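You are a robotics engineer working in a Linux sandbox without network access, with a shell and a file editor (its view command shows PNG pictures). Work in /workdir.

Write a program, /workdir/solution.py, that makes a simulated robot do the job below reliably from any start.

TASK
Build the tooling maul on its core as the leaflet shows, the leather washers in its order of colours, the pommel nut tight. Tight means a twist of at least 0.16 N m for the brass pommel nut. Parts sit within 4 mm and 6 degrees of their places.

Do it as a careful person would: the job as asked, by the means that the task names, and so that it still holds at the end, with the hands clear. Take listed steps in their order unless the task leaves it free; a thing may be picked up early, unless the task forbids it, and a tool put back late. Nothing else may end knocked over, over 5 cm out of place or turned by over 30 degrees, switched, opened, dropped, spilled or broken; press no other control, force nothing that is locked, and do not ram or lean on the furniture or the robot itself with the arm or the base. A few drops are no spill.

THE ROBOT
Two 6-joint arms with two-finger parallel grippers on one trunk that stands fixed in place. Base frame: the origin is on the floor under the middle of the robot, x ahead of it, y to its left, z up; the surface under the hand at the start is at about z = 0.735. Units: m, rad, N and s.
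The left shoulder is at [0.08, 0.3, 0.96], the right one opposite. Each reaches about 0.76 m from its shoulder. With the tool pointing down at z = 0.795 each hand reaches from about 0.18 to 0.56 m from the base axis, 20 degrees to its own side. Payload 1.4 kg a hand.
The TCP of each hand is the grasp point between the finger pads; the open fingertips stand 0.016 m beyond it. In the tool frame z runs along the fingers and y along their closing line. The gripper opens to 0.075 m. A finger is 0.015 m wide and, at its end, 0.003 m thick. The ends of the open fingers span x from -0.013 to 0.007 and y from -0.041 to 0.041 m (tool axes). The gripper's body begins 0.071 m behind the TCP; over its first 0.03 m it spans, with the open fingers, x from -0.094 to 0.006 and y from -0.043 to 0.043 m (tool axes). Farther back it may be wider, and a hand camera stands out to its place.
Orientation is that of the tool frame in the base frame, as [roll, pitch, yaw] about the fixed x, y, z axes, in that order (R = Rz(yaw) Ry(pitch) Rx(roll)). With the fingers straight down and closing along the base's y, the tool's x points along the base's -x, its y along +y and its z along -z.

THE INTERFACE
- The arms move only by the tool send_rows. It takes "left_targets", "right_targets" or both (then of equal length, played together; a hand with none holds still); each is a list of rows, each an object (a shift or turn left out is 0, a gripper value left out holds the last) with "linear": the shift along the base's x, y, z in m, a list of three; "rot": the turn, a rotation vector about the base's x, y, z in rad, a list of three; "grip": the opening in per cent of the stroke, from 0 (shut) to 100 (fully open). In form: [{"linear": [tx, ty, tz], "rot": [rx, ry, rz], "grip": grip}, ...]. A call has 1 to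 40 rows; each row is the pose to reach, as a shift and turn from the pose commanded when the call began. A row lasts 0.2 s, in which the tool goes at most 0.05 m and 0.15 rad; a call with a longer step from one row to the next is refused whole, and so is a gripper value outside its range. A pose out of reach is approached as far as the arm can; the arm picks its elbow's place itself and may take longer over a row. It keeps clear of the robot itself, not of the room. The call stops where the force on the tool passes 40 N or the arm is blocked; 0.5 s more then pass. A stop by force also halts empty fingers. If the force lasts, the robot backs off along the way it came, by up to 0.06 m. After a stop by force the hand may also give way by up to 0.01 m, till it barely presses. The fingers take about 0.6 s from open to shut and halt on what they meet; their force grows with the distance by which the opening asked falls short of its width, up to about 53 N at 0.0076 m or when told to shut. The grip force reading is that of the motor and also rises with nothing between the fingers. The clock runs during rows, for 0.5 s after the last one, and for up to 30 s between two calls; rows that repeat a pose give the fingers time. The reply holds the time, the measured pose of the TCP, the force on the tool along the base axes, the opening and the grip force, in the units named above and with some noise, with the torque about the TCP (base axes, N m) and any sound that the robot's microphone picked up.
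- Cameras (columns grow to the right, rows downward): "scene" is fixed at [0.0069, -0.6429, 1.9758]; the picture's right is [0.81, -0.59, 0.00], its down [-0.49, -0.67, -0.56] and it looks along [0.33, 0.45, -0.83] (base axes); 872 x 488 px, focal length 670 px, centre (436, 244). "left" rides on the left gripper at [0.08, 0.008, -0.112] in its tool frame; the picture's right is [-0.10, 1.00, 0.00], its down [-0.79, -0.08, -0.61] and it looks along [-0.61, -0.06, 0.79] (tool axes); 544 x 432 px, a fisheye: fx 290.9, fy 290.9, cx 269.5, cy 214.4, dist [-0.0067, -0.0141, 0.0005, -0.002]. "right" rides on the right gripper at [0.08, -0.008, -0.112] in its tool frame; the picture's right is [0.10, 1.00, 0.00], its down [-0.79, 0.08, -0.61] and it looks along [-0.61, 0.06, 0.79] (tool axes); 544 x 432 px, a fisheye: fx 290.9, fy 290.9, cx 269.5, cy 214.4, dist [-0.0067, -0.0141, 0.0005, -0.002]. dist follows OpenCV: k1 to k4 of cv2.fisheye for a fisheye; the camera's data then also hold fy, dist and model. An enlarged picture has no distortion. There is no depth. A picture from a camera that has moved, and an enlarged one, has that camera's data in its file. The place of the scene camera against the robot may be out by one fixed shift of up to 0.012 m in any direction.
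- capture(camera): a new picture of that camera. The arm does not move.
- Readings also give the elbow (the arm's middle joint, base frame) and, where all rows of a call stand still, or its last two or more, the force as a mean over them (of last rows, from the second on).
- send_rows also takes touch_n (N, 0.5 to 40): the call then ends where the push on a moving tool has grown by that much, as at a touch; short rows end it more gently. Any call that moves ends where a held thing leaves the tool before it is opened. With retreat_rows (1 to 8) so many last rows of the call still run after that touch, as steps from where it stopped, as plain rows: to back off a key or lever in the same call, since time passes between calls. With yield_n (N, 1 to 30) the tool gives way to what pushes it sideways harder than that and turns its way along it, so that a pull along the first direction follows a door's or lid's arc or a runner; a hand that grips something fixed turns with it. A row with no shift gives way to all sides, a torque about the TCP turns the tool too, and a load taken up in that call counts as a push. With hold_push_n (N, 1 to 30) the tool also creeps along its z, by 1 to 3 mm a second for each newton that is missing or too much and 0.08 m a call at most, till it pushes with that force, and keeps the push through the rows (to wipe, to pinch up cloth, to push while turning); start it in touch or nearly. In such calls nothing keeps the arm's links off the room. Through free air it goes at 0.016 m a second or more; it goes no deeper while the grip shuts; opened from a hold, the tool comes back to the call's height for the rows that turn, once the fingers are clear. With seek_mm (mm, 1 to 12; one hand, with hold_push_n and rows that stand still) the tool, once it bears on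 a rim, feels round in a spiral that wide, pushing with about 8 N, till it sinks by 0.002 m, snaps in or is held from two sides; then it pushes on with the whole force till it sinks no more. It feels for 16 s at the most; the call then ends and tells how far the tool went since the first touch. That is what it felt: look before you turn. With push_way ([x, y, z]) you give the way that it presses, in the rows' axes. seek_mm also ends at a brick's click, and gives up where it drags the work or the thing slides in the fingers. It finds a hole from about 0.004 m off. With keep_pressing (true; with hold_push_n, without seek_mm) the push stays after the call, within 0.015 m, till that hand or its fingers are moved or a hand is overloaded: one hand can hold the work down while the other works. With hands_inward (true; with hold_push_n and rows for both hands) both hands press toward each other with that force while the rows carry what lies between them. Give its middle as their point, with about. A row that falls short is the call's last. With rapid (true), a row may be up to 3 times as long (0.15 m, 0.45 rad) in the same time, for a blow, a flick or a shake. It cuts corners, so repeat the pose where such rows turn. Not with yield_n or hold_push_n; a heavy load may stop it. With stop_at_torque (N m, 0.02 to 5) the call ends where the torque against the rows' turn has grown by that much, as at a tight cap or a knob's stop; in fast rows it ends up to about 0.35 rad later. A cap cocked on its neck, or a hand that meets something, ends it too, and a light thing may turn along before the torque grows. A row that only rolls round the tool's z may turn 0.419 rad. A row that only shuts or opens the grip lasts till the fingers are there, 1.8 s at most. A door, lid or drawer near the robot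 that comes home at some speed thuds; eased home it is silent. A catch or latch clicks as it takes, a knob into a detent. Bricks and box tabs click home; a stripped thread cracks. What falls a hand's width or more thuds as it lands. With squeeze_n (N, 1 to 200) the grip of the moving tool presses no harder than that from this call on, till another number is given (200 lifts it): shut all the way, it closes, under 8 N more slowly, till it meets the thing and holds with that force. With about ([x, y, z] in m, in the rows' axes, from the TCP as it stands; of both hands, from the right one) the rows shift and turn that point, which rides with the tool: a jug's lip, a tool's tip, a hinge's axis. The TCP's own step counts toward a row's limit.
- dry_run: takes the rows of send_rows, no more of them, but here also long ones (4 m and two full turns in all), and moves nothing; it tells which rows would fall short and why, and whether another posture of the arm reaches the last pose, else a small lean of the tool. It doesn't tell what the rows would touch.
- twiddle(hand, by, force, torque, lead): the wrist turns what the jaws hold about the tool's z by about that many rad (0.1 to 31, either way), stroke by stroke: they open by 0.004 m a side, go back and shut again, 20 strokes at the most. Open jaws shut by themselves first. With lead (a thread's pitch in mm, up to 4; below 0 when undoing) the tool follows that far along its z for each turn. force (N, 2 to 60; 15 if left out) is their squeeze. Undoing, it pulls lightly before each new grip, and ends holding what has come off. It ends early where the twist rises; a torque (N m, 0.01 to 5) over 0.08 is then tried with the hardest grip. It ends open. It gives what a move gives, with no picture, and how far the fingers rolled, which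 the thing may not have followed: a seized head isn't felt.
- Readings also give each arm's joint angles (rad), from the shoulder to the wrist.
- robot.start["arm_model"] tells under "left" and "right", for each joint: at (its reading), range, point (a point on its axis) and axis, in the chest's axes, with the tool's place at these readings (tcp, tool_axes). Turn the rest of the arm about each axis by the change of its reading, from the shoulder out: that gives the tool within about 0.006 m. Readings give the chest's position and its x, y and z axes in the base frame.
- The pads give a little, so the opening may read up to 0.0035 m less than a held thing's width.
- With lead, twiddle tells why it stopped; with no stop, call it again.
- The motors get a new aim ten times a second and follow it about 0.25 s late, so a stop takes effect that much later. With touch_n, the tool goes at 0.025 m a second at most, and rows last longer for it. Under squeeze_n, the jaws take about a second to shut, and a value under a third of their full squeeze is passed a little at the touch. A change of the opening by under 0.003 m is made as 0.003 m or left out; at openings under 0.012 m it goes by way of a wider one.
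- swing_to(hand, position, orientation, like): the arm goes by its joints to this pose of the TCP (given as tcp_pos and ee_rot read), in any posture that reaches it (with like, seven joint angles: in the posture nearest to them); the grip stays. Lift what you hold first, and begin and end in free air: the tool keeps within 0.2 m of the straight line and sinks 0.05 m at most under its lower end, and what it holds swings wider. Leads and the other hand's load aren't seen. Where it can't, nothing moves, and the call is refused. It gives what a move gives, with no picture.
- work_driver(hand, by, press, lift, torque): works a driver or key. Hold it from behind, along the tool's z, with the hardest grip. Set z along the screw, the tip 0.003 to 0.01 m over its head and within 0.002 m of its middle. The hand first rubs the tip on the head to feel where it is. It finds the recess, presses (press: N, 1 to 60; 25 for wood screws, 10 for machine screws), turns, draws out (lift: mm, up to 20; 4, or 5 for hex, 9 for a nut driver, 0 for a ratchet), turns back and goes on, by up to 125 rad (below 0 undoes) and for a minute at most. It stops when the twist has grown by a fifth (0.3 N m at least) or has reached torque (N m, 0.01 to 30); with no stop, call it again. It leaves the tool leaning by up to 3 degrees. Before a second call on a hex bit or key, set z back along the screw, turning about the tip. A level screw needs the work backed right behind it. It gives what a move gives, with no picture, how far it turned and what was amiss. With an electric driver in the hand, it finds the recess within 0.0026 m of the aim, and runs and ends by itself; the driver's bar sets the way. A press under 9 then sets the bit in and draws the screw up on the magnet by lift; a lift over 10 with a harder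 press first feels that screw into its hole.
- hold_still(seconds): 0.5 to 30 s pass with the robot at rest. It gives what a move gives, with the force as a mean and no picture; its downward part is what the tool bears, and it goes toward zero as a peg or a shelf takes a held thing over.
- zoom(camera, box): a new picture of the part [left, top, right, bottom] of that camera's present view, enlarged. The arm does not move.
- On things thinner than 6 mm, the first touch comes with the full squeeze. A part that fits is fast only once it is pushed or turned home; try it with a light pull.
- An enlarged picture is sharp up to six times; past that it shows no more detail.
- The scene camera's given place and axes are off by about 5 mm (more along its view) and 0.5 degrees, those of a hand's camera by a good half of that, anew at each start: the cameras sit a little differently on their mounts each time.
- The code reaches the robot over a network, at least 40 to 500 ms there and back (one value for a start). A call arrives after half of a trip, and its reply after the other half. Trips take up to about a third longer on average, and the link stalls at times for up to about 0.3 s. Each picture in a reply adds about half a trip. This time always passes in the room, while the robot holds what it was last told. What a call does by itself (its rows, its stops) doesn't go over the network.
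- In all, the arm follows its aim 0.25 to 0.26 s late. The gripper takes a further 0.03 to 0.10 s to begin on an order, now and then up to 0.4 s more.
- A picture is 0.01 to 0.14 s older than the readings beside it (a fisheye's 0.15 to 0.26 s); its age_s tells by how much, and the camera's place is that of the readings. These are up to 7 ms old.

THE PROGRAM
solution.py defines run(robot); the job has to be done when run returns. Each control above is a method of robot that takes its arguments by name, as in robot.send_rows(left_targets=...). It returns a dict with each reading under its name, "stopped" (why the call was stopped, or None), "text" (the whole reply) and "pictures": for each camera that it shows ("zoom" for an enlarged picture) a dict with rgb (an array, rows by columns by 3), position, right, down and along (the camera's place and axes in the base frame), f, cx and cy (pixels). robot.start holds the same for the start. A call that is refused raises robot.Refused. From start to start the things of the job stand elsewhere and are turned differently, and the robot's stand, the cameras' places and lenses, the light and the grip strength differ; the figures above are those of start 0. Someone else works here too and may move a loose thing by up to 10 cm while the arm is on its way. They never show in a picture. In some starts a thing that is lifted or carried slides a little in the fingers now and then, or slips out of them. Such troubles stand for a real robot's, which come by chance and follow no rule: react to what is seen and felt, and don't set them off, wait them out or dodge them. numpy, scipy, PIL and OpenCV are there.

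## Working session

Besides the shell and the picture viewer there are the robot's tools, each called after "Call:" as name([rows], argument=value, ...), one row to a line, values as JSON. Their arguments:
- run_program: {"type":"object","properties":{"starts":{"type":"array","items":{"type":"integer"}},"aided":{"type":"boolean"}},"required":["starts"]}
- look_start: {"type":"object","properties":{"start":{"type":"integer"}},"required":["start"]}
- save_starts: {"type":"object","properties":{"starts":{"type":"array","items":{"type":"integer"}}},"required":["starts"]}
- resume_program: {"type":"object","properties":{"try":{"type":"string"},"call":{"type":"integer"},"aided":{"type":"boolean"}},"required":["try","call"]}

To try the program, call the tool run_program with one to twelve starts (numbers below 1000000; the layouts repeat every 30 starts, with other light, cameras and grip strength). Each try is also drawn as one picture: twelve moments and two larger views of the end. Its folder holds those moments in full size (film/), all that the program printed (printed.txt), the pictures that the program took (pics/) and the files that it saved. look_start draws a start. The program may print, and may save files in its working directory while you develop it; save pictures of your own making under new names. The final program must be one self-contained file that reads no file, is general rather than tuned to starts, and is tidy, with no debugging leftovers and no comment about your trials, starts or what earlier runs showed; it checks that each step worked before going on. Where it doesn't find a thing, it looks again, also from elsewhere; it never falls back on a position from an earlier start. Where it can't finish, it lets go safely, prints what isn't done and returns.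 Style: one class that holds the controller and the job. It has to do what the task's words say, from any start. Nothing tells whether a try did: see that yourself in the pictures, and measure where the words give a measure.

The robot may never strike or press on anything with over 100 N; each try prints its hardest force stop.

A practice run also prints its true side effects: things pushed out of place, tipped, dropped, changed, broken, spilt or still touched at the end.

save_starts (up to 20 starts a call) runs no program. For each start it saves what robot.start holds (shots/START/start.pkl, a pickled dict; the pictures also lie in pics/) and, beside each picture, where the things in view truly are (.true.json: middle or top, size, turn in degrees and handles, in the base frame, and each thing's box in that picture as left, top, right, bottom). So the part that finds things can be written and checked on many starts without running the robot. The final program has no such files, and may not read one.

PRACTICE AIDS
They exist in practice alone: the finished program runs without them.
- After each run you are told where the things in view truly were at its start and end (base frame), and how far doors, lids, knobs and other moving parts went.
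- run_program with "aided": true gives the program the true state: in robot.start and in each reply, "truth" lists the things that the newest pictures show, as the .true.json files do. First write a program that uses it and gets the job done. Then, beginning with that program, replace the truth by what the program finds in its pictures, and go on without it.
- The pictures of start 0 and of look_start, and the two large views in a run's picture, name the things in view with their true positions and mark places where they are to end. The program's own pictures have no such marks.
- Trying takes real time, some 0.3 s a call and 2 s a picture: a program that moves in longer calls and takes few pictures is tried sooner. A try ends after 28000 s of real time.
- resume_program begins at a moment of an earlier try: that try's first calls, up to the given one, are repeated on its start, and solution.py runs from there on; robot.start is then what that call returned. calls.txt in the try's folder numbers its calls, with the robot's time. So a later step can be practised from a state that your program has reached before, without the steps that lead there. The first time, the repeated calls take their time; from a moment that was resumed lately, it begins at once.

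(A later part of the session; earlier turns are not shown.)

```bash
cd /workdir; cat src/a_head.py src/b_geometry.py
```

```text
"""Builds the tooling maul on its core: head, guard, leather washers and the pommel nut.

Poses are 4 x 4 frames in the base frame. The arms' readings are off by unknown joint offsets,
which the program works out from the parts that lie flat on the mat; all else uses the poses
so corrected. Parts are found by laying their outlines on the edges in enlarged pictures.
"""
from types import SimpleNamespace as Rec

import cv2
import numpy as np
from scipy.optimize import least_squares
from scipy.spatial.transform import Rotation

UP = np.array([0.0, 0.0, 1.0])
TABLE_Z = 0.735
MAT_Z = TABLE_Z + 0.009
JOINTS = [0, 1, 3, 4, 5, 6]
STROKE = 0.075
HOVER = 0.065

HALF_HANDLE = ["black", "burgundy", "tan", "tan", "tan", "burgundy", "black", "tan"]
LEAFLET = ["head", "guard", *HALF_HANDLE, *HALF_HANDLE[::-1], "nut"]
LEATHERS = ("black", "burgundy", "tan")

# log R/G and log G/B of each part's top
COLOURS = {"black": (0.08, 0.11), "burgundy": (0.63, 0.13), "tan": (0.38, 0.75),
           "guard": (0.22, 0.75), "nut": (0.27, 0.82), "head": (0.1, 0.18), "stand": (0.1, 0.12)}


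def shape(profile, creases=(), rings=()):
    """A turned part, from (radius, height over its middle) pairs in mm.

    Creases are those corners of the profile that show as edges, rings the edges on its top."""
    profile = np.array(profile) * 1e-3
    return Rec(profile=profile, creases=creases, rings=np.reshape(rings, (-1, 2)) * 1e-3,
               radius=profile[:, 0].max(), foot=-profile[0, 1], top=profile[-1, 1], reach=np.hypot(*profile.T).max())


SHAPES = {
    "washer": shape([(16.15, -4), (16.75, -3.4), (16.75, 3.4), (16.15, 4)], [2, 3], [(6.43, 3.4)]),
    "guard": shape([(23, -6), (24, -5), (24, 1.9), (16.8, 6)], [2, 3], [(6.47, 5.6)]),
    "head": shape([(25.5, -33), (27.5, -31), (27.5, 31), (25.5, 33)], [1, 2, 3], [(6.4, 32.6)]),
    "nut": shape([(17.3, -12), (18.3, -11.3), (18.65, -9.5), (18.65, 2), (18.3, 3.9), (17.6, 4.8), (13.5, 9.3), (11, 10.4),
                  (6, 11.4), (1, 12.1)], [4]),
    "stand": shape([(51.5, -9.7), (51.5, 8.7), (50.5, 9.7)], rings=[(25, 14.4)]),
}
FLANGE_TOP = 0.0241
CORE_TOP = 0.2475
CORE_RADII = np.array([(-20, 6), (-17, 4.8), (-2, 4.8), (0, 3.8)]).T * 1e-3  # by height from the tip

# The outer edge of a finger as its hand's camera sees it: x, distance from the pad, z.
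FINGER_EDGE = np.array([(6, 0.3, 16.5), (6, 2.2, 16.4), (6, 3.2, 14.8), (6, 7.5, -10.5), (6, 16.3, -32.4)]) * 1e-3

# Balls that fill a finger (x, distance from the pad, z, radius) and the rest of a hand (x, y, z, radius).
FINGER_BALLS = np.array([(3.5, 1.5, 14, 2.2), (-1.5, 1.5, 14, 2.2), (-1, 2, 4, 6.5), (-3, 4, -12, 10), (-16, 2, -8, 8),
                         (-7, 8, -30, 14), (-32, 4, -26, 11), (-10, 12, -54, 17), (-48, 7, -48, 17),
                         (-72, 8, -57, 14), (-90, 8, -60, 12)]) * 1e-3
HAND_BALLS = np.array([*((x, y, -86, 20) for x in (-76, -44, -12) for y in (-25, 0, 25)), (-44, 0, -125, 36),
                       (-44, 0, -170, 36), (5, 0, -118, 9), (30, 0, -118, 9), (55, 0, -118, 9), (87, 0, -119, 19)]) * 1e-3

# Per kind of part: the point of the pads (x, z) that goes on its axis, and that point's height over its foot;
# the tool's best tilt, the squeeze (N) and the room beside it between the open fingers.
GRIPS = {"washer": Rec(pad=(0.0035, 0.014), height=0.0057, tilt=0.78, squeeze=20, spare=0.007),
         "guard": Rec(pad=(0.0035, 0.014), height=0.0057, tilt=0.78, squeeze=35, spare=0.007),
         "nut": Rec(pad=(0.002, 0.011), height=0.009, tilt=0.85, squeeze=25, spare=0.007),
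         "head": Rec(pad=(-0.002, 0.005), height=0.05, tilt=1.1, squeeze=45, spare=0.01)}

# What to look for in a wide picture: the shapes, the height and radii of their rims, and how many at most.
CLUES = [(("guard",), 0.009, (0.0065, 0.017, 0.024), 1), (("guard", "washer", "nut"), 0.007, (0.0065, 0.017), 14),
         (("guard", "washer", "nut"), 0.012, (0.018,), 2), (("head",), 0.066, (0.0065, 0.026), 2), (("stand",), 0.022, (0.025, 0.05), 1)]

# Poses of the left hand for looking over the mat (x, y, z, yaw, tilt); the right hand mirrors them.
LOOKOUTS = [(0.33, 0.3, 0.93, 0.0, 0.2), (0.33, 0.25, 0.93, -1.0, 0.2), (0.33, 0.3, 0.87, -0.4, 0.55),
            (0.5, 0.3, 0.9, -0.5, 0.25), (0.38, 0.14, 0.98, -0.6, 0.3), (0.45, 0.36, 0.88, 0.4, 0.3)]


def unit(v):
    return v / np.linalg.norm(v, axis=-1, keepdims=True)


def length(v):
    return np.linalg.norm(v, axis=-1)


def angle(a, b):
    return np.arccos(np.clip((unit(a) * unit(b)).sum(-1), -1, 1))


def turn(vector):
    return Rotation.from_rotvec(vector).as_matrix()


def rotvec(R):
    return Rotation.from_matrix(R).as_rotvec()


def frame(R=np.eye(3), p=(0, 0, 0)):
    T = np.zeros((*np.broadcast_shapes(np.shape(R)[:-2], np.shape(p)[:-1]), 4, 4))
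    T[..., :3, :3], T[..., :3, 3], T[..., 3, 3] = R, p, 1
    return T


def apply(T, p):
    return (T[..., :3, :3] @ np.asarray(p)[..., None])[..., 0] + T[..., :3, 3]


def inverse(T):
    return np.linalg.inv(T)


def shifted(T, by):
    return frame(p=by) @ T


def above(tool, height):
    """The tool raised by this much, square to the fingers' closing line."""
    across = tool[..., :3, 1]
    return shifted(tool, height * unit(UP - across * across[..., 2:]))


def moved(T, shift, spin):
    return frame(turn(spin) @ T[:3, :3], T[:3, 3] + shift)


def difference(A, B):
    """The shift and the turn that take frame B to frame A."""
    return A[..., :3, 3] - B[..., :3, 3], rotvec(A[..., :3, :3] @ B[..., :3, :3].swapaxes(-1, -2))


def between(A, B, step):
    """Frames from A (left out) to B, at most step metres and 3.3 step radians apart."""
    shift, spin = difference(B, A)
    n = int(max(length(shift), length(spin) / 3.3) / step) + 1
    share = np.arange(1, n + 1)[:, None] / n
    return moved(A, share * shift, share * spin)


def thinned(poses, step):
    """Some of a row of frames, the last among them, about step metres or 3.3 step radians apart."""
    shift, spin = difference(poses[1:], poses[:-1])
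    way = np.r_[0, np.cumsum(np.maximum(length(shift), length(spin) / 3.3))]
    kept = [len(poses) - 1]
    while kept[-1] > 0:
        kept.append(min(np.searchsorted(way, way[kept[-1]] - step), kept[-1] - 1))
    return poses[kept[::-1]]


def seat(centre, axis, yaw):
    """The frame of a turned part, z along its axis and x roughly along the heading yaw."""
    lean = np.cross(UP, axis)
    lean = lean / (length(lean) + 1e-12) * angle(UP, axis)
    return frame(turn(lean) @ turn(np.multiply.outer(yaw, UP)), centre)


def pointing(tilt):
    """The tool's axes with the fingers down, leant forward along x by tilt."""
    return turn(np.multiply.outer(np.pi - tilt, [0, 1, 0]))


def circle(centre, axis, radius, n):
    t = np.linspace(0, 2 * np.pi, n, endpoint=False)
    return apply(seat(centre, axis, t), [radius, 0, 0])


def leanings(most):
    """Directions about 0.3 rad apart, up to this far from the vertical."""
    rings = [circle(np.cos(t) * UP, UP, np.sin(t), int(20 * np.sin(t)) + 1) for t in np.arange(0, most + 0.01, 0.26)]
    return np.vstack(rings)


def chain(arm, q):
    """For rows of joint angles: the tool's frames, and the joints' points and axes."""
    T, points, axes = frame(p=np.zeros((len(q), 3))), [], []
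    for point, axis, by in zip(arm.points, arm.axes, (q - arm.at).T):
        points.append(apply(T, point))
        axes.append(T[:, :3, :3] @ axis)
        R = turn(np.outer(by, axis))
        T = T @ frame(R, point - R @ point)
    return T @ arm.tool, np.stack(points, 1), np.stack(axes, 1)


def posture(arm, poses):
    """The joint readings at these true poses, and whether each pose is within reach."""
    low, high = (arm.limits + [0.04, -0.04]).T
    poses = shifted(poses, -base_shift(arm, arm.offsets))
    q = np.tile(arm.at, (len(poses), 1))
    q[:, 0] = -bearing(arm, poses[:, :3, 3])
    for _ in range(40):
        T, points, axes = chain(arm, q + arm.offsets[:6])
        shift, spin = difference(poses, T)
        error = np.c_[shift, 0.2 * spin]
        if length(error).max() < 1e-5:
            break
        J = np.concatenate([np.cross(axes, T[:, None, :3, 3] - points), 0.2 * axes], axis=2)
        step = np.linalg.solve(J @ J.swapaxes(1, 2) + 1e-4 * np.eye(6), J @ error[..., None])[..., 0]
        q = np.clip(q + step / np.maximum(np.abs(step).max(1, keepdims=True) / 0.4, 1), low, high)
    return q, length(error) < 3e-4


def bearing(arm, p):
    out = p - arm.points[0]
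    return np.arctan2(out[..., 1], out[..., 0])


def base_shift(arm, offsets):
    """An arm's offsets are those of its six joints, and that of the tool's place in the starting posture."""
    return offsets[6:] + arm.tool[:3, 3] - chain(arm, arm.at[None] + offsets[:6])[0][0, :3, 3]


def correction(arm, q, offsets):
    """What takes a frame as it is read at these joint angles to where it truly is."""
    rows = np.atleast_2d(q)
    true = shifted(chain(arm, rows + offsets[:6])[0], base_shift(arm, offsets))
    return (true @ inverse(chain(arm, rows)[0])).reshape(*np.shape(q)[:-1], 4, 4)


def tool_poses(arm, q):
    """Where the tool truly is at rows of joint readings."""
    return shifted(chain(arm, q + arm.offsets[:6])[0], base_shift(arm, arm.offsets))


def arm_balls(arm, q, opening):
    """For rows of joint readings, the centres of balls that fill the arm and what it holds; and their radii."""
    finger = FINGER_BALLS + [0, opening / 2, 0, 0]
    balls = [finger, finger * [1, -1, 1, 1], HAND_BALLS]
    if arm.load:
        balls.append([*inverse(arm.load.hold)[:3, 3], arm.load.form.reach])
    balls = np.vstack(balls)
    tools, joints, axes = chain(arm, q + arm.offsets[:6])
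    forearm = np.linspace(joints[:, 2], joints[:, 3], 8, axis=1)
    motor = joints[:, 4:5] + 0.03 * axes[:, 4:5]
    centres = np.concatenate([apply(tools[:, None], balls[:, :3]), forearm, motor], axis=1)
    return centres + base_shift(arm, arm.offsets), np.r_[balls[:, 3], [0.042] * 9]


def planned_hold(kind, tilts):
    """The tool's frames in the frame of a part that it holds at these tilts."""
    grip, R = GRIPS[kind], pointing(tilts)
    return frame(R, UP * (grip.height - SHAPES[kind].foot) - R @ [grip.pad[0], 0, grip.pad[1]])


def hold_of(part, tool):
    """The tool's frame in that frame of a part whose y lies along the fingers' closing line."""
    hold = inverse(seat(part.centre, part.axis, 0.0)) @ tool
    return frame(turn(UP * np.arctan2(hold[0, 1], hold[1, 1]))) @ hold


def distance_outside(*overs):
    """The distance from a box or post, given by how far a point lies beyond each of its faces."""
    overs = np.stack(np.broadcast_arrays(*overs), -1)
    return length(np.maximum(overs, 0)) + np.minimum(overs.max(-1), 0)
```

```bash
cd /workdir; cat src/c_vision.py
```

```text
def camera_frame(picture):
    return frame(turn(rotvec(np.c_[picture["right"], picture["down"], picture["along"]])), picture["position"])


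def view_of(picture, pose):
    """A picture with its lens, taken from this pose."""
    return Rec(img=cv2.GaussianBlur(picture["rgb"].astype(np.float32), (0, 0), 0.7), pos=pose[:3, 3].copy(),
               R=pose[:3, :3], f=picture["f"], c=np.array([picture["cx"], picture["cy"]]),
               dist=picture["dist"] if picture.get("model") == "fisheye" else None, hands=[])


def project(view, X):
    q = (X - view.pos) @ view.R
    if view.dist is None:
        return view.c + view.f * q[..., :2] / np.maximum(q[..., 2:], 1e-3)
    r = length(q[..., :2])[..., None] + 1e-12
    t = np.minimum(np.arctan2(r, q[..., 2:]), 1.5)
    return view.c + view.f * t * np.polyval([*view.dist[::-1], 1], t * t) * q[..., :2] / r


def inside(view, uv, border=2):
    return ((uv > border) & (uv < np.array(view.img.shape[1::-1]) - border)).all(-1)


def sample(view, uv):
    grid = (uv.reshape(len(uv), -1, 2) - 0.5).astype(np.float32)
    values = cv2.remap(view.img, grid, None, cv2.INTER_LINEAR, borderMode=cv2.BORDER_REPLICATE)
    return values.reshape(*uv.shape[:-1], 3)


def chroma(rgb):
    return -np.diff(np.log(rgb + 1.0), axis=-1)


def ring_colour(view, centre, axis, radius):
    return np.median(sample(view, project(view, circle(centre, axis, radius, 32))), axis=0)


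def at_height(eye, point, z):
    """Where the line of sight through a point meets the level z."""
    return eye + (point - eye) * (z - eye[2]) / (point[2] - eye[2])


def outline(form, centre, axis, eye, n):
    """n points on a turned part's silhouette and visible rims, and the edges' directions there."""
    height = (eye - centre) @ axis
    out = eye - centre - height * axis
    rho = length(out) + 1e-9
    ex = out / rho
    ey = np.cross(axis, ex)
    prof = form.profile
    step = np.diff(prof, axis=0)
    facing = np.arccos(np.clip((prof[:-1, 0] + step[:, 0] * (height - prof[:-1, 1]) / step[:, 1]) / rho, -1, 1))
    facing = np.r_[np.pi * (height < prof[0, 1]), facing, np.pi * (height > prof[-1, 1])]
    keys = np.c_[np.repeat(prof, 2, axis=0), np.repeat(facing, 2)[1:-1]]
    pieces = [(a, b) for a, b in zip(keys, keys[1:]) if a[2] != b[2] or 0 < a[2] < np.pi]
    pieces += [([*prof[i], 0], [*prof[i], facing[i:i + 2].min()]) for i in form.creases if facing[i:i + 2].min() > 0]
    if height - form.top > 0.1 * rho:
        for r, z in form.rings:
            chamfer = max(form.top - z, 0)
            hidden = np.arccos(min((height - form.top) / rho, 1))
            pieces += [([r + chamfer, z + chamfer, 0], [r + chamfer, z + chamfer, hidden]), ([r, z, hidden], [r, z, np.pi])]
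    first, last = np.array(pieces).transpose(1, 0, 2)
    span = last - first
    ends = np.cumsum(length(span * np.c_[np.ones((len(span), 2)), first[:, 0]]))
    where = np.interp((np.arange(n // 2) + 0.5) / (n // 2) * ends[-1], np.r_[0, ends], np.arange(len(ends) + 1))
    i = where.astype(int)
    r, z, t = np.tile(first[i] + span[i] * (where - i)[:, None], (2, 1)).T[:, :, None]
    dr, dz, dt = np.tile(span[i], (2, 1)).T[:, :, None]
    side = np.repeat([1, -1], n // 2)[:, None]
    radial = np.cos(t) * ex + side * np.sin(t) * ey
    around = side * np.cos(t) * ey - np.sin(t) * ex
    return centre + z * axis + r * radial, unit(dz * axis + dr * radial + r * dt * around)


def in_sight(view, points, tangents):
    """Those points of an outline, with their directions, that no finger hides."""
    seen = np.ones(len(points), bool)
    for tool, opening in view.hands:
        eye, ends = apply(inverse(tool), view.pos), apply(inverse(tool), points)
        for y in (-opening / 2 + 0.0004, opening / 2 - 0.0004):
            share = (y - eye[1]) / (ends[:, 1] - eye[1] + 1e-12)
            for x, _, z in (ends.T, (eye + share[:, None] * (ends - eye)).T):
                seen &= ~((0 < share) & (share < 1) & (x < 0.008) & (z < 0.018) & (x > 1.2 * z - 0.026))
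    return (points[seen], tangents[seen]) if seen.sum() > 8 else (points, tangents)


def finger_outline(opening):
    """Points on the outer edges of both fingers in the tool frame, and the edges' directions there."""
    pieces = list(zip(FINGER_EDGE, FINGER_EDGE[1:], (8, 2, 20, 12)))
    points = np.vstack([np.linspace(a, b, n + 2)[1:-1] for a, b, n in pieces]) + [0, opening / 2, 0]
    tangents = np.vstack([np.tile(unit(b - a), (n, 1)) for a, b, n in pieces])
    return np.vstack([points, points * [1, -1, 1]]), np.vstack([tangents, tangents * [1, -1, 1]])


def edge_field(rgb):
    """Per pixel, the cosine and sine of twice the direction across an edge, fading where there is none."""
    tone = cv2.GaussianBlur(np.sqrt(rgb + 8), (0, 0), 0.7)
    gx, gy = (cv2.Sobel(tone, -1, *d, scale=0.25) for d in ((1, 0), (0, 1)))
    field = np.dstack([(gx * gx - gy * gy).sum(2), 2 * (gx * gy).sum(2)])
    return field / ((gx * gx + gy * gy).sum(2, keepdims=True) + 1.0)


def ring_peaks(view, z, radii, count, cell=0.0015):
    """The places on the level z, round the camera, where circles of these radii show best."""
    steps = np.arange(-0.36, 0.36, cell)
    plane = np.dstack([*np.meshgrid(steps + view.pos[0] + 0.15, steps + view.pos[1]), np.full((len(steps),) * 2, z)])
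    uv = project(view, plane)
    field = edge_field(sample(view, uv)) * inside(view, uv)[..., None]
    n = int(max(radii) * 1.3 / cell) + 2
    ky, kx = np.mgrid[-n:n + 1, -n:n + 1] * cell
    ring = sum(np.exp(-0.5 * ((np.hypot(kx, ky) - r) / (0.0008 + 0.05 * r)) ** 2) for r in radii)
    twice = 2 * np.arctan2(ky, kx)
    answer = sum(cv2.filter2D(field[..., i], -1, ring * wave(twice)) for i, wave in enumerate((np.cos, np.sin)))
    i, j = np.nonzero((answer == cv2.dilate(answer, np.ones((n, n)))) & (answer > 0.15 * ring.sum()))
    best = np.argsort(-answer[i, j])[:count]
    return plane[i[best], j[best]]


def slide(view, outlines, doubt, cell=0.0008):
    """How well each outline lies on edges when slid across the picture by up to doubt, and its best shift."""
    metres = (outlines[0][0].mean(0) - view.pos) @ view.R[:, 2] / view.f
    scale, reach = metres / cell, int(doubt / cell)
    field = edge_field(cv2.resize(view.img, None, fx=scale, fy=scale, interpolation=cv2.INTER_AREA))
    field = np.pad(cv2.GaussianBlur(field, (0, 0), 0.7), ((2 * reach + 1,) * 2,) * 2 + ((0, 0),))
    windows = np.lib.stride_tricks.sliding_window_view(field, (2 * reach + 1,) * 2, axis=(0, 1))
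    answers = []
    for points, tangents in outlines:
        uv = project(view, points)
        along = project(view, points + 1e-5 * tangents) - uv
        twice = 2 * np.arctan2(along[:, 0], -along[:, 1])
        col, row = np.clip((uv * scale).astype(int) + reach + 1, 0, np.array(windows.shape[1::-1]) - 1).T
        answers.append(np.einsum("nkij,kn->ij", windows[row, col], [np.cos(twice), np.sin(twice)]))
    answers = np.reshape(answers, (len(outlines), -1))
    row, col = np.divmod(answers.argmax(1), 2 * reach + 1)
    return answers.max(1), np.c_[col - reach, row - reach] @ view.R[:, :2].T * cell


def find_edges(view, points, tangents, moves, doubt):
    """Across each point, the three strongest edges within doubt: their offsets (in doubts) and strengths,
    and how far each of the moves takes the point that way."""
    uv = project(view, points)
    normal = unit(project(view, points + 1e-5 * tangents) - uv + 1e-12)[:, ::-1] * [1, -1]
    reach = max(int(doubt * view.f / length(points.mean(0) - view.pos)), 3)
    k = np.arange(-reach - 2.0, reach + 3)
    along = np.c_[[-1, 0, 1]] * (normal[:, ::-1] * [-1, 1])[:, None, None]
    tone = np.sqrt(sample(view, uv[:, None, None] + k[:, None, None] * normal[:, None, None] + along).mean(2) + 8)
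    slope = length(tone[:, 2:] - tone[:, :-2])
    mid = slope[:, 1:-1]
    peaks = np.where((mid >= slope[:, 2:]) & (mid > slope[:, :-2]), mid, 0)
    row, i = np.arange(len(uv))[:, None], np.argsort(-peaks, axis=1)[:, :3]
    a, b, c = slope[row, i], slope[row, i + 1], slope[row, i + 2]
    offset = k[i + 2] + np.clip(0.5 * (a - c) / np.minimum(a - 2 * b + c, -1e-6), -0.5, 0.5)
    J = np.array([((project(view, points + 1e-6 * m) - uv) * normal).sum(1) * 1e6 for m in moves]).T
    return offset / reach, np.minimum(peaks[row, i], 1) * inside(view, uv)[:, None], J / reach


def snap(edges, slack):
    """The mix of moves that best lays the points on their edges, and the share of points that fit."""
    offset, strength, J = map(np.vstack, zip(*edges))
    x, row = np.zeros(len(slack)), np.arange(len(J))
    for _ in range(6):
        weight = strength / (1 + (4 * (offset - (J @ x)[:, None])) ** 2) ** 2
        best = weight.argmax(1)
        weight = weight[row, best]
        A = J.T @ (weight[:, None] * J) + np.diag((0.5 / np.array(slack)) ** 2)
        x = np.linalg.solve(A, J.T @ (weight * offset[row, best]))
    return x, weight.mean()


def narrowing(doubt):
    return np.geomspace(doubt, 0.0004, 7)


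def fit_part(view, form, centre, axis, doubt):
    """Refines the pose of a turned part, known to about doubt, by its edges."""
    for reach in narrowing(doubt):
        across = seat(centre, axis, 0.0)[:3, :2].T
        points, tangents = in_sight(view, *outline(form, centre, axis, view.pos, 140))
        moves = [*np.eye(3), *(np.cross(w, points - centre) for w in across)]
        x, score = snap([find_edges(view, points, tangents, moves, reach)], [0.01] * 3 + [0.15] * 2)
        centre, axis = centre + x[:3], turn(x[3:] @ across) @ axis
    return Rec(centre=centre, axis=axis, score=score)


def find_part(view, form, guesses, doubt):
    """The pose of a turned part, from guesses (centre, axis) of which one is right to about doubt.

    The first guess is the likeliest, and is always tried."""
    scores, shifts = slide(view, [in_sight(view, *outline(form, *guess, view.pos, 64)) for guess in guesses], doubt)
    tried = dict.fromkeys([0, *np.argsort(-scores)[:2]])
    fits = [fit_part(view, form, guesses[i][0] + shifts[i], guesses[i][1], reach) for i in tried for reach in (0.001, 0.003)]
    best = max(fits, key=lambda fit: fit.score)
    if 0.28 < best.score < 0.62:
        sight = unit(best.centre - view.pos)
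        fits += [fit_part(view, form, best.centre + farther * sight, unit(best.axis + lean * sight), 0.0012)
                 for farther in (-0.004, 0.004) for lean in (-0.04, 0.04)]
    best = max(fits, key=lambda fit: fit.score)
    return max(best, fit_part(view, form, best.centre, best.axis, 0.002), key=lambda fit: fit.score)


def shows_hole(view, form, fit):
    radius, height = form.rings[-1]
    points = circle(fit.centre + height * fit.axis, fit.axis, radius, 32)
    offset, strength, _ = find_edges(view, points, unit(np.cross(fit.axis, points - fit.centre)), [UP], 0.0008)
    return (strength * (np.abs(offset) < 0.6)).max(1).mean() > 0.4
```

```bash
cd /workdir; cat src/d_arms.py src/e_find.py
```

```text
class Trouble(Exception):
    """A step did not work."""


class MaulBuilder:
    """The controller of both arms and the job."""

    def __init__(self, robot):
        self.robot = robot
        self.arms = [self.make_arm("left", 1), self.make_arm("right", -1)]
        self.note(robot.start)
        for arm in self.arms:
            arm.command = arm.read
            arm.mount = inverse(arm.read) @ camera_frame(robot.start["pictures"][arm.name])
        self.sightings = []
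        self.wide_views = []
        self.parts = []
        self.stand = None
        self.mat = None
        self.mat_z = MAT_Z
        self.built = []
        self.setbacks = 0

    # ---- arms

    def make_arm(self, name, side):
        start = self.robot.start
        model, chest = start["arm_model"][name], np.array(start["chest position"])
        at, limits, points, axes = (np.array(model[key])[JOINTS] for key in ("at", "range", "point", "axis"))
        return Rec(name=name, side=side, at=at, limits=limits, points=points + chest, axes=unit(axes),
                   tool=frame(turn(rotvec(np.transpose(model["tool_axes"]))), model["tcp"] + chest),
                   offsets=np.zeros(9), lead=np.zeros((2, 3)), core_shift=np.zeros(3), load=None, camera_shift=np.zeros(3), lens=view_of(start["pictures"][name], frame()))

    def note(self, reply):
        """Takes over the readings of a reply."""
        for arm in self.arms:
            if f"{arm.name}_tcp_pos" in reply:
                axes = Rotation.from_euler("xyz", reply[f"{arm.name}_ee_rot"]).as_matrix()
                arm.read = frame(axes, reply[f"{arm.name}_tcp_pos"])
                arm.q = np.array(reply[f"{arm.name}_joint angles"])[JOINTS]
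                arm.opening = reply[f"{arm.name}_grip_width"]
                arm.force = np.array(reply[f"{arm.name}_contact_force"])
        return reply

    def pose(self, arm):
        """Where the tool truly is."""
        return correction(arm, arm.q, arm.offsets) @ arm.read

    def other(self, arm):
        return self.arms[arm is self.arms[0]]

    def send(self, arm, poses, opening=None, step=0.035, rest=1, **options):
        """Takes the arm through these true poses. Tells why it was stopped, if it was."""
        aims = [moved(pose, *arm.lead) for pose in poses]
        stops = [arm.command, *(chain(arm, posture(arm, np.array(aims))[0])[0] if aims else [arm.command])]
        rows = np.vstack([between(A, B, step) for A, B in zip(stops, stops[1:])] + [stops[-1:]] * rest)
        grip = {} if opening is None else {"grip": float(min(opening / STROKE, 1) * 100)}
        for first in range(0, len(rows), 40):
            batch = rows[first:first + 40]
            targets = [{"linear": shift.tolist(), "rot": spin.tolist(), **grip}
                       for shift, spin in zip(*difference(batch, arm.command))]
            stopped = self.note(self.robot.send_rows(**{f"{arm.name}_targets": targets}, **options))["stopped"]
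            arm.command = arm.read if stopped else batch[-1]
            self.debug_send(arm, stopped)
            if stopped:
                return stopped
        return None

    def grip(self, arm, opening, **options):
        self.send(arm, [], opening, rest=0, **options)

    def move(self, arm, poses, **options):
        stopped = self.send(arm, poses, **options)
        if stopped:
            raise Trouble(f"the {arm.name} arm was stopped: {stopped}")

    def settle(self, arm, goal, tolerance):
        """Brings the tool to a pose close by, aiming past it where friction or a load holds the arm back."""
        for _ in range(5):
            self.move(arm, [goal], step=0.012)
            miss = np.array(difference(goal, self.pose(arm)))
            if length(arm.lead[0] + miss[0]) > (0.018 if arm.load else 0.008):
                raise Trouble(f"something is in the way of the {arm.name} hand")
            off = length(miss * [[1, 1, 0.7], [1, 1, 0.5]]) > [tolerance, 0.012]
            if not off.any():
                return
            arm.lead = arm.lead + 0.7 * miss * off[:, None]

    # ---- keeping clear

    def stack_top(self):
        return self.mat_z + FLANGE_TOP + sum(part.form.foot + part.form.top for part in self.built)

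    def posts(self, but):
        """The things on the mat as upright cylinders: x, y, radius, top."""
        posts = []
        for part in self.parts:
            if part is not but:
                sine = np.sin(angle(part.axis, UP))
                posts.append([*part.centre[:2], part.form.radius + part.form.top * sine + 0.001,
                              part.centre[2] + part.form.top + part.form.radius * sine + 0.001])
        if self.stand:
            stand = self.stand.centre[:2]
            posts += [[*stand, 0.053, self.mat_z + FLANGE_TOP], [*stand, 0.009, self.mat_z + CORE_TOP + 0.002]]
            posts += [[*stand, part.form.radius + 0.001, part.centre[2] + part.form.top] for part in self.built]
        return np.reshape(posts, (-1, 4))

    def room(self, arm, poses, opening, but=None):
        """For each pose, the room that the arm has there: below 0 where it would touch or cannot reach."""
        q, reachable = posture(arm, poses)
        points, radii = arm_balls(arm, q, opening)
        other = self.other(arm)
        its_points, its_radii = arm_balls(other, other.q[None], other.opening)
        posts = self.posts(but)
        gaps = distance_outside(length(points[:, :, None, :2] - posts[:, :2]) - posts[:, 2],
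                                points[:, :, None, 2] - posts[:, 3]).min(-1, initial=1)
        gaps = np.minimum(gaps, (length(points[:, :, None] - its_points) - its_radii - 0.01).min(-1))
        if self.mat:
            ahead, aside, _ = np.moveaxis(apply(inverse(self.mat.frame), points), -1, 0)
            beyond, beside, z = ahead - self.mat.half[0], np.abs(aside) - self.mat.half[1], points[..., 2]
            rail = distance_outside(-beyond, z - self.mat_z - 0.027)
            leaflet = distance_outside(0.035 - beyond, z - self.mat_z - 0.3)
            others = distance_outside(0.03 - beside, z - self.mat_z - 0.035)
            gaps = np.min([gaps, rail, leaflet, others], axis=0)
            ground = np.minimum(distance_outside(np.abs(ahead) - self.mat.half[0], beside, z - self.mat_z), z - TABLE_Z)
        else:
            ground = points[..., 2] - self.mat_z
        ground = np.where((radii < 0.008) & (ground > radii - 0.001), 1, ground)
        return np.where(reachable, (np.minimum(gaps, ground) - radii).min(1), -1)

    def station(self, arm, heading, radius, z, tilt):
        """A pose that faces away from the arm's own base."""
        facing = seat([*arm.points[0, :2], z], UP, heading)
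        return facing @ frame(pointing(tilt), [radius, 0, 0])

    def route(self, arm, goal):
        """True poses that take the arm to the goal with room to spare, or None."""
        start = self.pose(arm)
        ends = [T[:3, 3] for T in (start, goal)]
        over = [shifted(T, UP * max(0.87 - T[2, 3], 0.02)) for T in (start, goal)]
        back = [self.station(arm, bearing(arm, p), 0.3, max(p[2], 0.9), 0.5) for p in ends]
        ways = [[], over[:1], over[1:], over, back[1:], back[:1], [over[0], back[1]], [back[0], over[1]], back,
                [over[0], *back], [*back, over[1]], [over[0], *back, over[1]]]
        need = min(0.012, 0.8 * self.room(arm, np.array([start, goal]), arm.opening).min() - 0.001)
        for way in ways:
            stops, reachable = posture(arm, np.array([*way, goal]))
            if reachable.all():
                stops = [arm.q, *stops]
                q = np.vstack([np.linspace(a, b, int(np.abs(b - a).max() / 0.03) + 2)[1:] for a, b in zip(stops, stops[1:])])
                poses = tool_poses(arm, q)
                if self.room(arm, poses, arm.opening).min() >= need:
                    return thinned(poses, 0.03)
        return None

    def travel(self, arm, goal):
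        """Takes the arm to a pose through free air."""
        path = self.route(arm, goal)
        if path is None:
            raise Trouble(f"found no free way for the {arm.name} arm")
        self.move(arm, path[1:])

    def park(self, arm):
        goal = self.station(arm, 0.2 * arm.side, 0.28, 0.93, 0.4)
        if length(difference(goal, self.pose(arm))[0]) > 0.02:
            self.travel(arm, goal)

    # ---- pictures

    def placed(self, arm, picture, q):
        """The view of a hand's picture from where the camera truly was."""
        tool = correction(arm, q, arm.offsets) @ camera_frame(picture) @ inverse(arm.mount)
        view = view_of(picture, tool @ shifted(arm.mount, arm.camera_shift))
        view.tool = tool
        return view

    def zoom(self, arm, point, radius):
        """An enlarged view of the ball round a point, or None if the hand's camera does not face it."""
        seen = apply(inverse(self.pose(arm) @ shifted(arm.mount, arm.camera_shift)), point)
        middle, half = project(arm.lens, seen), arm.lens.f * radius / length(seen)
        if not inside(arm.lens, middle, 0.5 * half):
            return None
        size = arm.lens.img.shape[1::-1]
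        box = np.clip([middle - half, middle + half], 0, size).astype(int).ravel().tolist()
        reply = self.note(self.robot.zoom(camera=arm.name, box=box))
        view = self.placed(arm, reply["pictures"]["zoom"], arm.q)
        view.hands = [(self.pose(hand), hand.opening) for hand in self.arms]
        return view

    def find_cameras(self):
        """Measures where each hand's camera sits, from its view of the fingers at two openings."""
        shots = {arm.name: [] for arm in self.arms}
        for opening in (0.06, 0.015):
            for arm in self.arms:
                self.send(arm, [], opening, rest=4)
                view = self.zoom(arm, self.pose(arm)[:3, 3], 0.05)
                view.pos, view.R = arm.mount[:3, 3], arm.mount[:3, :3]
                shots[arm.name].append((view, *finger_outline(arm.opening)))
        for arm in self.arms:
            view, *edge = shots[arm.name][-1]
            shift = slide(view, [edge], 0.012)[1][0]
            for reach in narrowing(0.005):
                edges = [find_edges(view, points + shift, tangents, np.eye(3), reach)
                         for view, points, tangents in shots[arm.name]]
                step, score = snap(edges, [0.01] * 3)
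                shift = shift + step
            arm.camera_shift = -shift
            self.log("camera", arm.name, -shift * 1e3, score)

    def recognise(self, view, kind, guesses, doubt):
        """The part of this kind that the view shows near one of the guesses (centre, axis), or None."""
        form = SHAPES[kind]
        fit = find_part(view, form, guesses, doubt)
        colour = chroma(ring_colour(view, fit.centre + form.top * fit.axis, fit.axis, 0.012))
        name = min(LEATHERS, key=lambda leather: length(colour - COLOURS[leather])) if kind == "washer" else kind
        holed = kind in ("nut", "stand") or shows_hole(view, form, fit)
        self.debug_fit(view, kind, name, fit, colour, holed)
        if fit.score < 0.42 or not holed or length(colour - COLOURS[name]) > 0.35:
            return None
        return Rec(kind=kind, name=name, form=form, centre=fit.centre, axis=fit.axis, score=fit.score)

    def identify(self, arm, spot, kinds, doubt=0.012):
        """The first of these kinds of part that lies at about this spot, or None."""
        view = self.zoom(arm, spot, max(SHAPES[kind].reach for kind in kinds) + doubt)
        for kind in kinds if view else ():
            centre = at_height(view.pos, spot, self.mat_z + SHAPES[kind].foot)
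            guesses = [(centre, axis) for axis in leanings(0.53 * (kind != "stand")) if angle(axis, view.pos - centre) < 1.3]
            part = guesses and self.recognise(view, kind, guesses, doubt)
            if part and length(part.centre - centre) < 0.04:
                return part
        return None

    def scan(self, arm, wanted=lambda spot: True):
        """Takes a wide picture and looks closely at each wanted spot that may be a part. Gives the picture and the parts."""
        picture = self.note(self.robot.capture(camera=arm.name))["pictures"][arm.name]
        view, found = self.placed(arm, picture, arm.q), []
        for kinds, height, radii, count in CLUES:
            for spot in ring_peaks(view, self.mat_z + height, radii, count):
                spot[2] = self.mat_z + SHAPES[kinds[0]].foot if height > 0.02 else spot[2]
                if wanted(spot) and all(length(spot - part.centre) > 0.025 for part in found):
                    found += filter(None, [self.identify(arm, spot, kinds)])
        return picture, found

    def look_for_more(self, arm, near, within):
        """Adds the parts round a place that are not yet known."""
        def unknown(spot):
            known = [part.centre for part in [*self.parts, self.stand]]
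            return length((spot - near)[:2]) < within and length((spot - known)[:, :2]).min() > 0.02

        for part in self.scan(arm, unknown)[1]:
            if part.kind != "stand" and unknown(part.centre) and abs(part.centre[2] - part.form.foot - self.mat_z) < 0.014:
                self.log("NEW", part.name, part.centre)
                self.parts.append(part)

    # ---- survey

    def sighted(self, offsets):
        """The centres and axes of all sightings, given both arms' joint offsets."""
        frames = np.array([s.read for s in self.sightings])
        for arm, own in zip(self.arms, offsets):
            mine = [i for i, s in enumerate(self.sightings) if s.arm is arm]
            if mine:
                frames[mine] = correction(arm, np.array([self.sightings[i].q for i in mine]), own) @ frames[mine]
        return frames[:, :3, 3], frames[:, :3, 2]

    def calibrate(self):
        """Finds the joint offsets with which the sighted parts lie flat on the mat, each in one place."""
        feet = np.array([SHAPES[s.kind].foot for s in self.sightings])
        kinds = np.array([s.kind for s in self.sightings])
        x = np.r_[self.arms[0].offsets, self.arms[1].offsets, self.mat_z - MAT_Z]
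        doubt = np.r_[[0.005, 0.008, 0.008, 0.05, 0.02, 0.08, 0.003, 0.003, 0.003] * 2, 0.001]

        def misfit(x, same):
            centres, axes = self.sighted(x[:18].reshape(2, 9))
            apart = centres - same @ centres / same.sum(1, keepdims=True)
            return np.r_[apart[:, :2].ravel() / 0.002, (centres[:, 2] - feet - MAT_Z - x[18]) / 0.002,
                         axes[:, :2].ravel() / 0.02, x / doubt / 2]

        for near, loss in ((1e-6, "soft_l1"), (0.025, "cauchy"), (0.02, "cauchy")):
            centres = self.sighted(x[:18].reshape(2, 9))[0]
            same = (length(centres[:, None] - centres) < near) & (kinds[:, None] == kinds)
            x = least_squares(misfit, x, loss=loss, x_scale=doubt, args=(same,), max_nfev=15).x
        self.arms[0].offsets, self.arms[1].offsets, self.mat_z = x[:9], x[9:18], MAT_Z + x[18]

    def list_parts(self):
        """Merges the sightings into the stand and the loose parts."""
        centres, axes = self.sighted([arm.offsets for arm in self.arms])
        groups = []
        for i in np.argsort([-s.score for s in self.sightings]):
            if abs(centres[i, 2] - SHAPES[self.sightings[i].kind].foot - self.mat_z + 0.002) < 0.008:
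                near = [group for group in groups if length(centres[group[0]] - centres[i]) < 0.02]
                near[0].append(i) if near else groups.append([i])
        self.parts = []
        for group in groups:
            best = self.sightings[group[0]]
            alike = [i for i in group if self.sightings[i].kind == best.kind]
            part = Rec(kind=best.kind, name=best.name, form=SHAPES[best.kind], score=best.score, n=len(alike),
                       centre=np.median(centres[alike], axis=0), axis=unit(np.median(axes[alike], axis=0)))
            if part.kind == "stand":
                self.stand = part
            else:
                self.parts.append(part)

    def find_mat(self):
        """The mat's rectangle, from where the wide pictures show the colour that lies round the stand."""
        cell, steps = 0.003, np.arange(-170, 171)
        plane = np.dstack([*np.meshgrid(steps * cell, steps * cell), 0 * np.add.outer(steps, steps)])
        near = length(plane) < 0.12
        plane += [*self.stand.centre[:2], self.mat_z]
        votes = np.zeros(plane.shape[:2])
        for arm, q, picture in self.wide_views:
            view = self.placed(arm, picture, q)
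            uv = project(view, plane)
            rgb = sample(view, uv)
            lit = inside(view, uv) & (rgb.mean(2) > 80) & (length(plane - view.pos) < 2.2 * (view.pos[2] - self.mat_z))
            if (lit & near).sum() > 0.4 * near.sum():
                alike = lit & (length(chroma(rgb) - np.median(chroma(rgb)[lit & near], axis=0)) < 0.06)
                labels = cv2.connectedComponents(cv2.morphologyEx(np.uint8(alike), cv2.MORPH_OPEN, np.ones((3, 3))))[1]
                votes += np.isin(labels, labels[near]) & (labels > 0)
        points = plane[votes > 0][:, :2]
        if len(points) < 5000:
            return
        yaw = np.radians(cv2.minAreaRect(np.float32(points))[2] + 45) % (np.pi / 2) - np.pi / 4
        facing = seat(np.zeros(3), UP, yaw)
        low, high = np.percentile(points @ facing[:2, :2], [0.3, 99.7], axis=0)
        self.mat = Rec(frame=facing @ frame(p=[*(low + high) / 2, self.mat_z]), half=(high - low) / 2 + 0.002)

    def visit(self, arm, x, y, z, yaw, tilt):
        """Takes the arm to a lookout. Tells whether there was a free way."""
        path = self.route(arm, seat([x, arm.side * y, z], UP, arm.side * yaw) @ frame(pointing(tilt)))
        if path is not None:
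            self.move(arm, path[1:], rest=2)
        return path is not None

    def survey(self):
        """Looks over the mat from all lookouts, for the joint offsets and the places of all things."""
        for place in LOOKOUTS:
            for arm in self.arms:
                if self.visit(arm, *place):
                    picture, found = self.scan(arm)
                    self.wide_views.append((arm, arm.q, picture))
                    undo = inverse(correction(arm, arm.q, arm.offsets))
                    self.sightings += [Rec(kind=part.kind, name=part.name, score=part.score, arm=arm, q=arm.q,
                                           read=undo @ seat(part.centre, part.axis, 0.0)) for part in found]
            if self.sightings:
                self.calibrate()
                self.list_parts()
            if self.stand:
                self.find_mat()
            self.debug_survey()
        if not self.mat:
            raise Trouble("did not find the stand on its mat")

    def search(self, name):
        """Looks over the mat until a part of this name is found."""
        for place in LOOKOUTS:
            for arm in self.arms:
                if any(part.name == name for part in self.parts):
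                    return
                if self.visit(arm, *place):
                    self.look_for_more(arm, self.stand.centre, 0.6)
        if not any(part.name == name for part in self.parts):
            raise Trouble(f"did not find the {name}")
```

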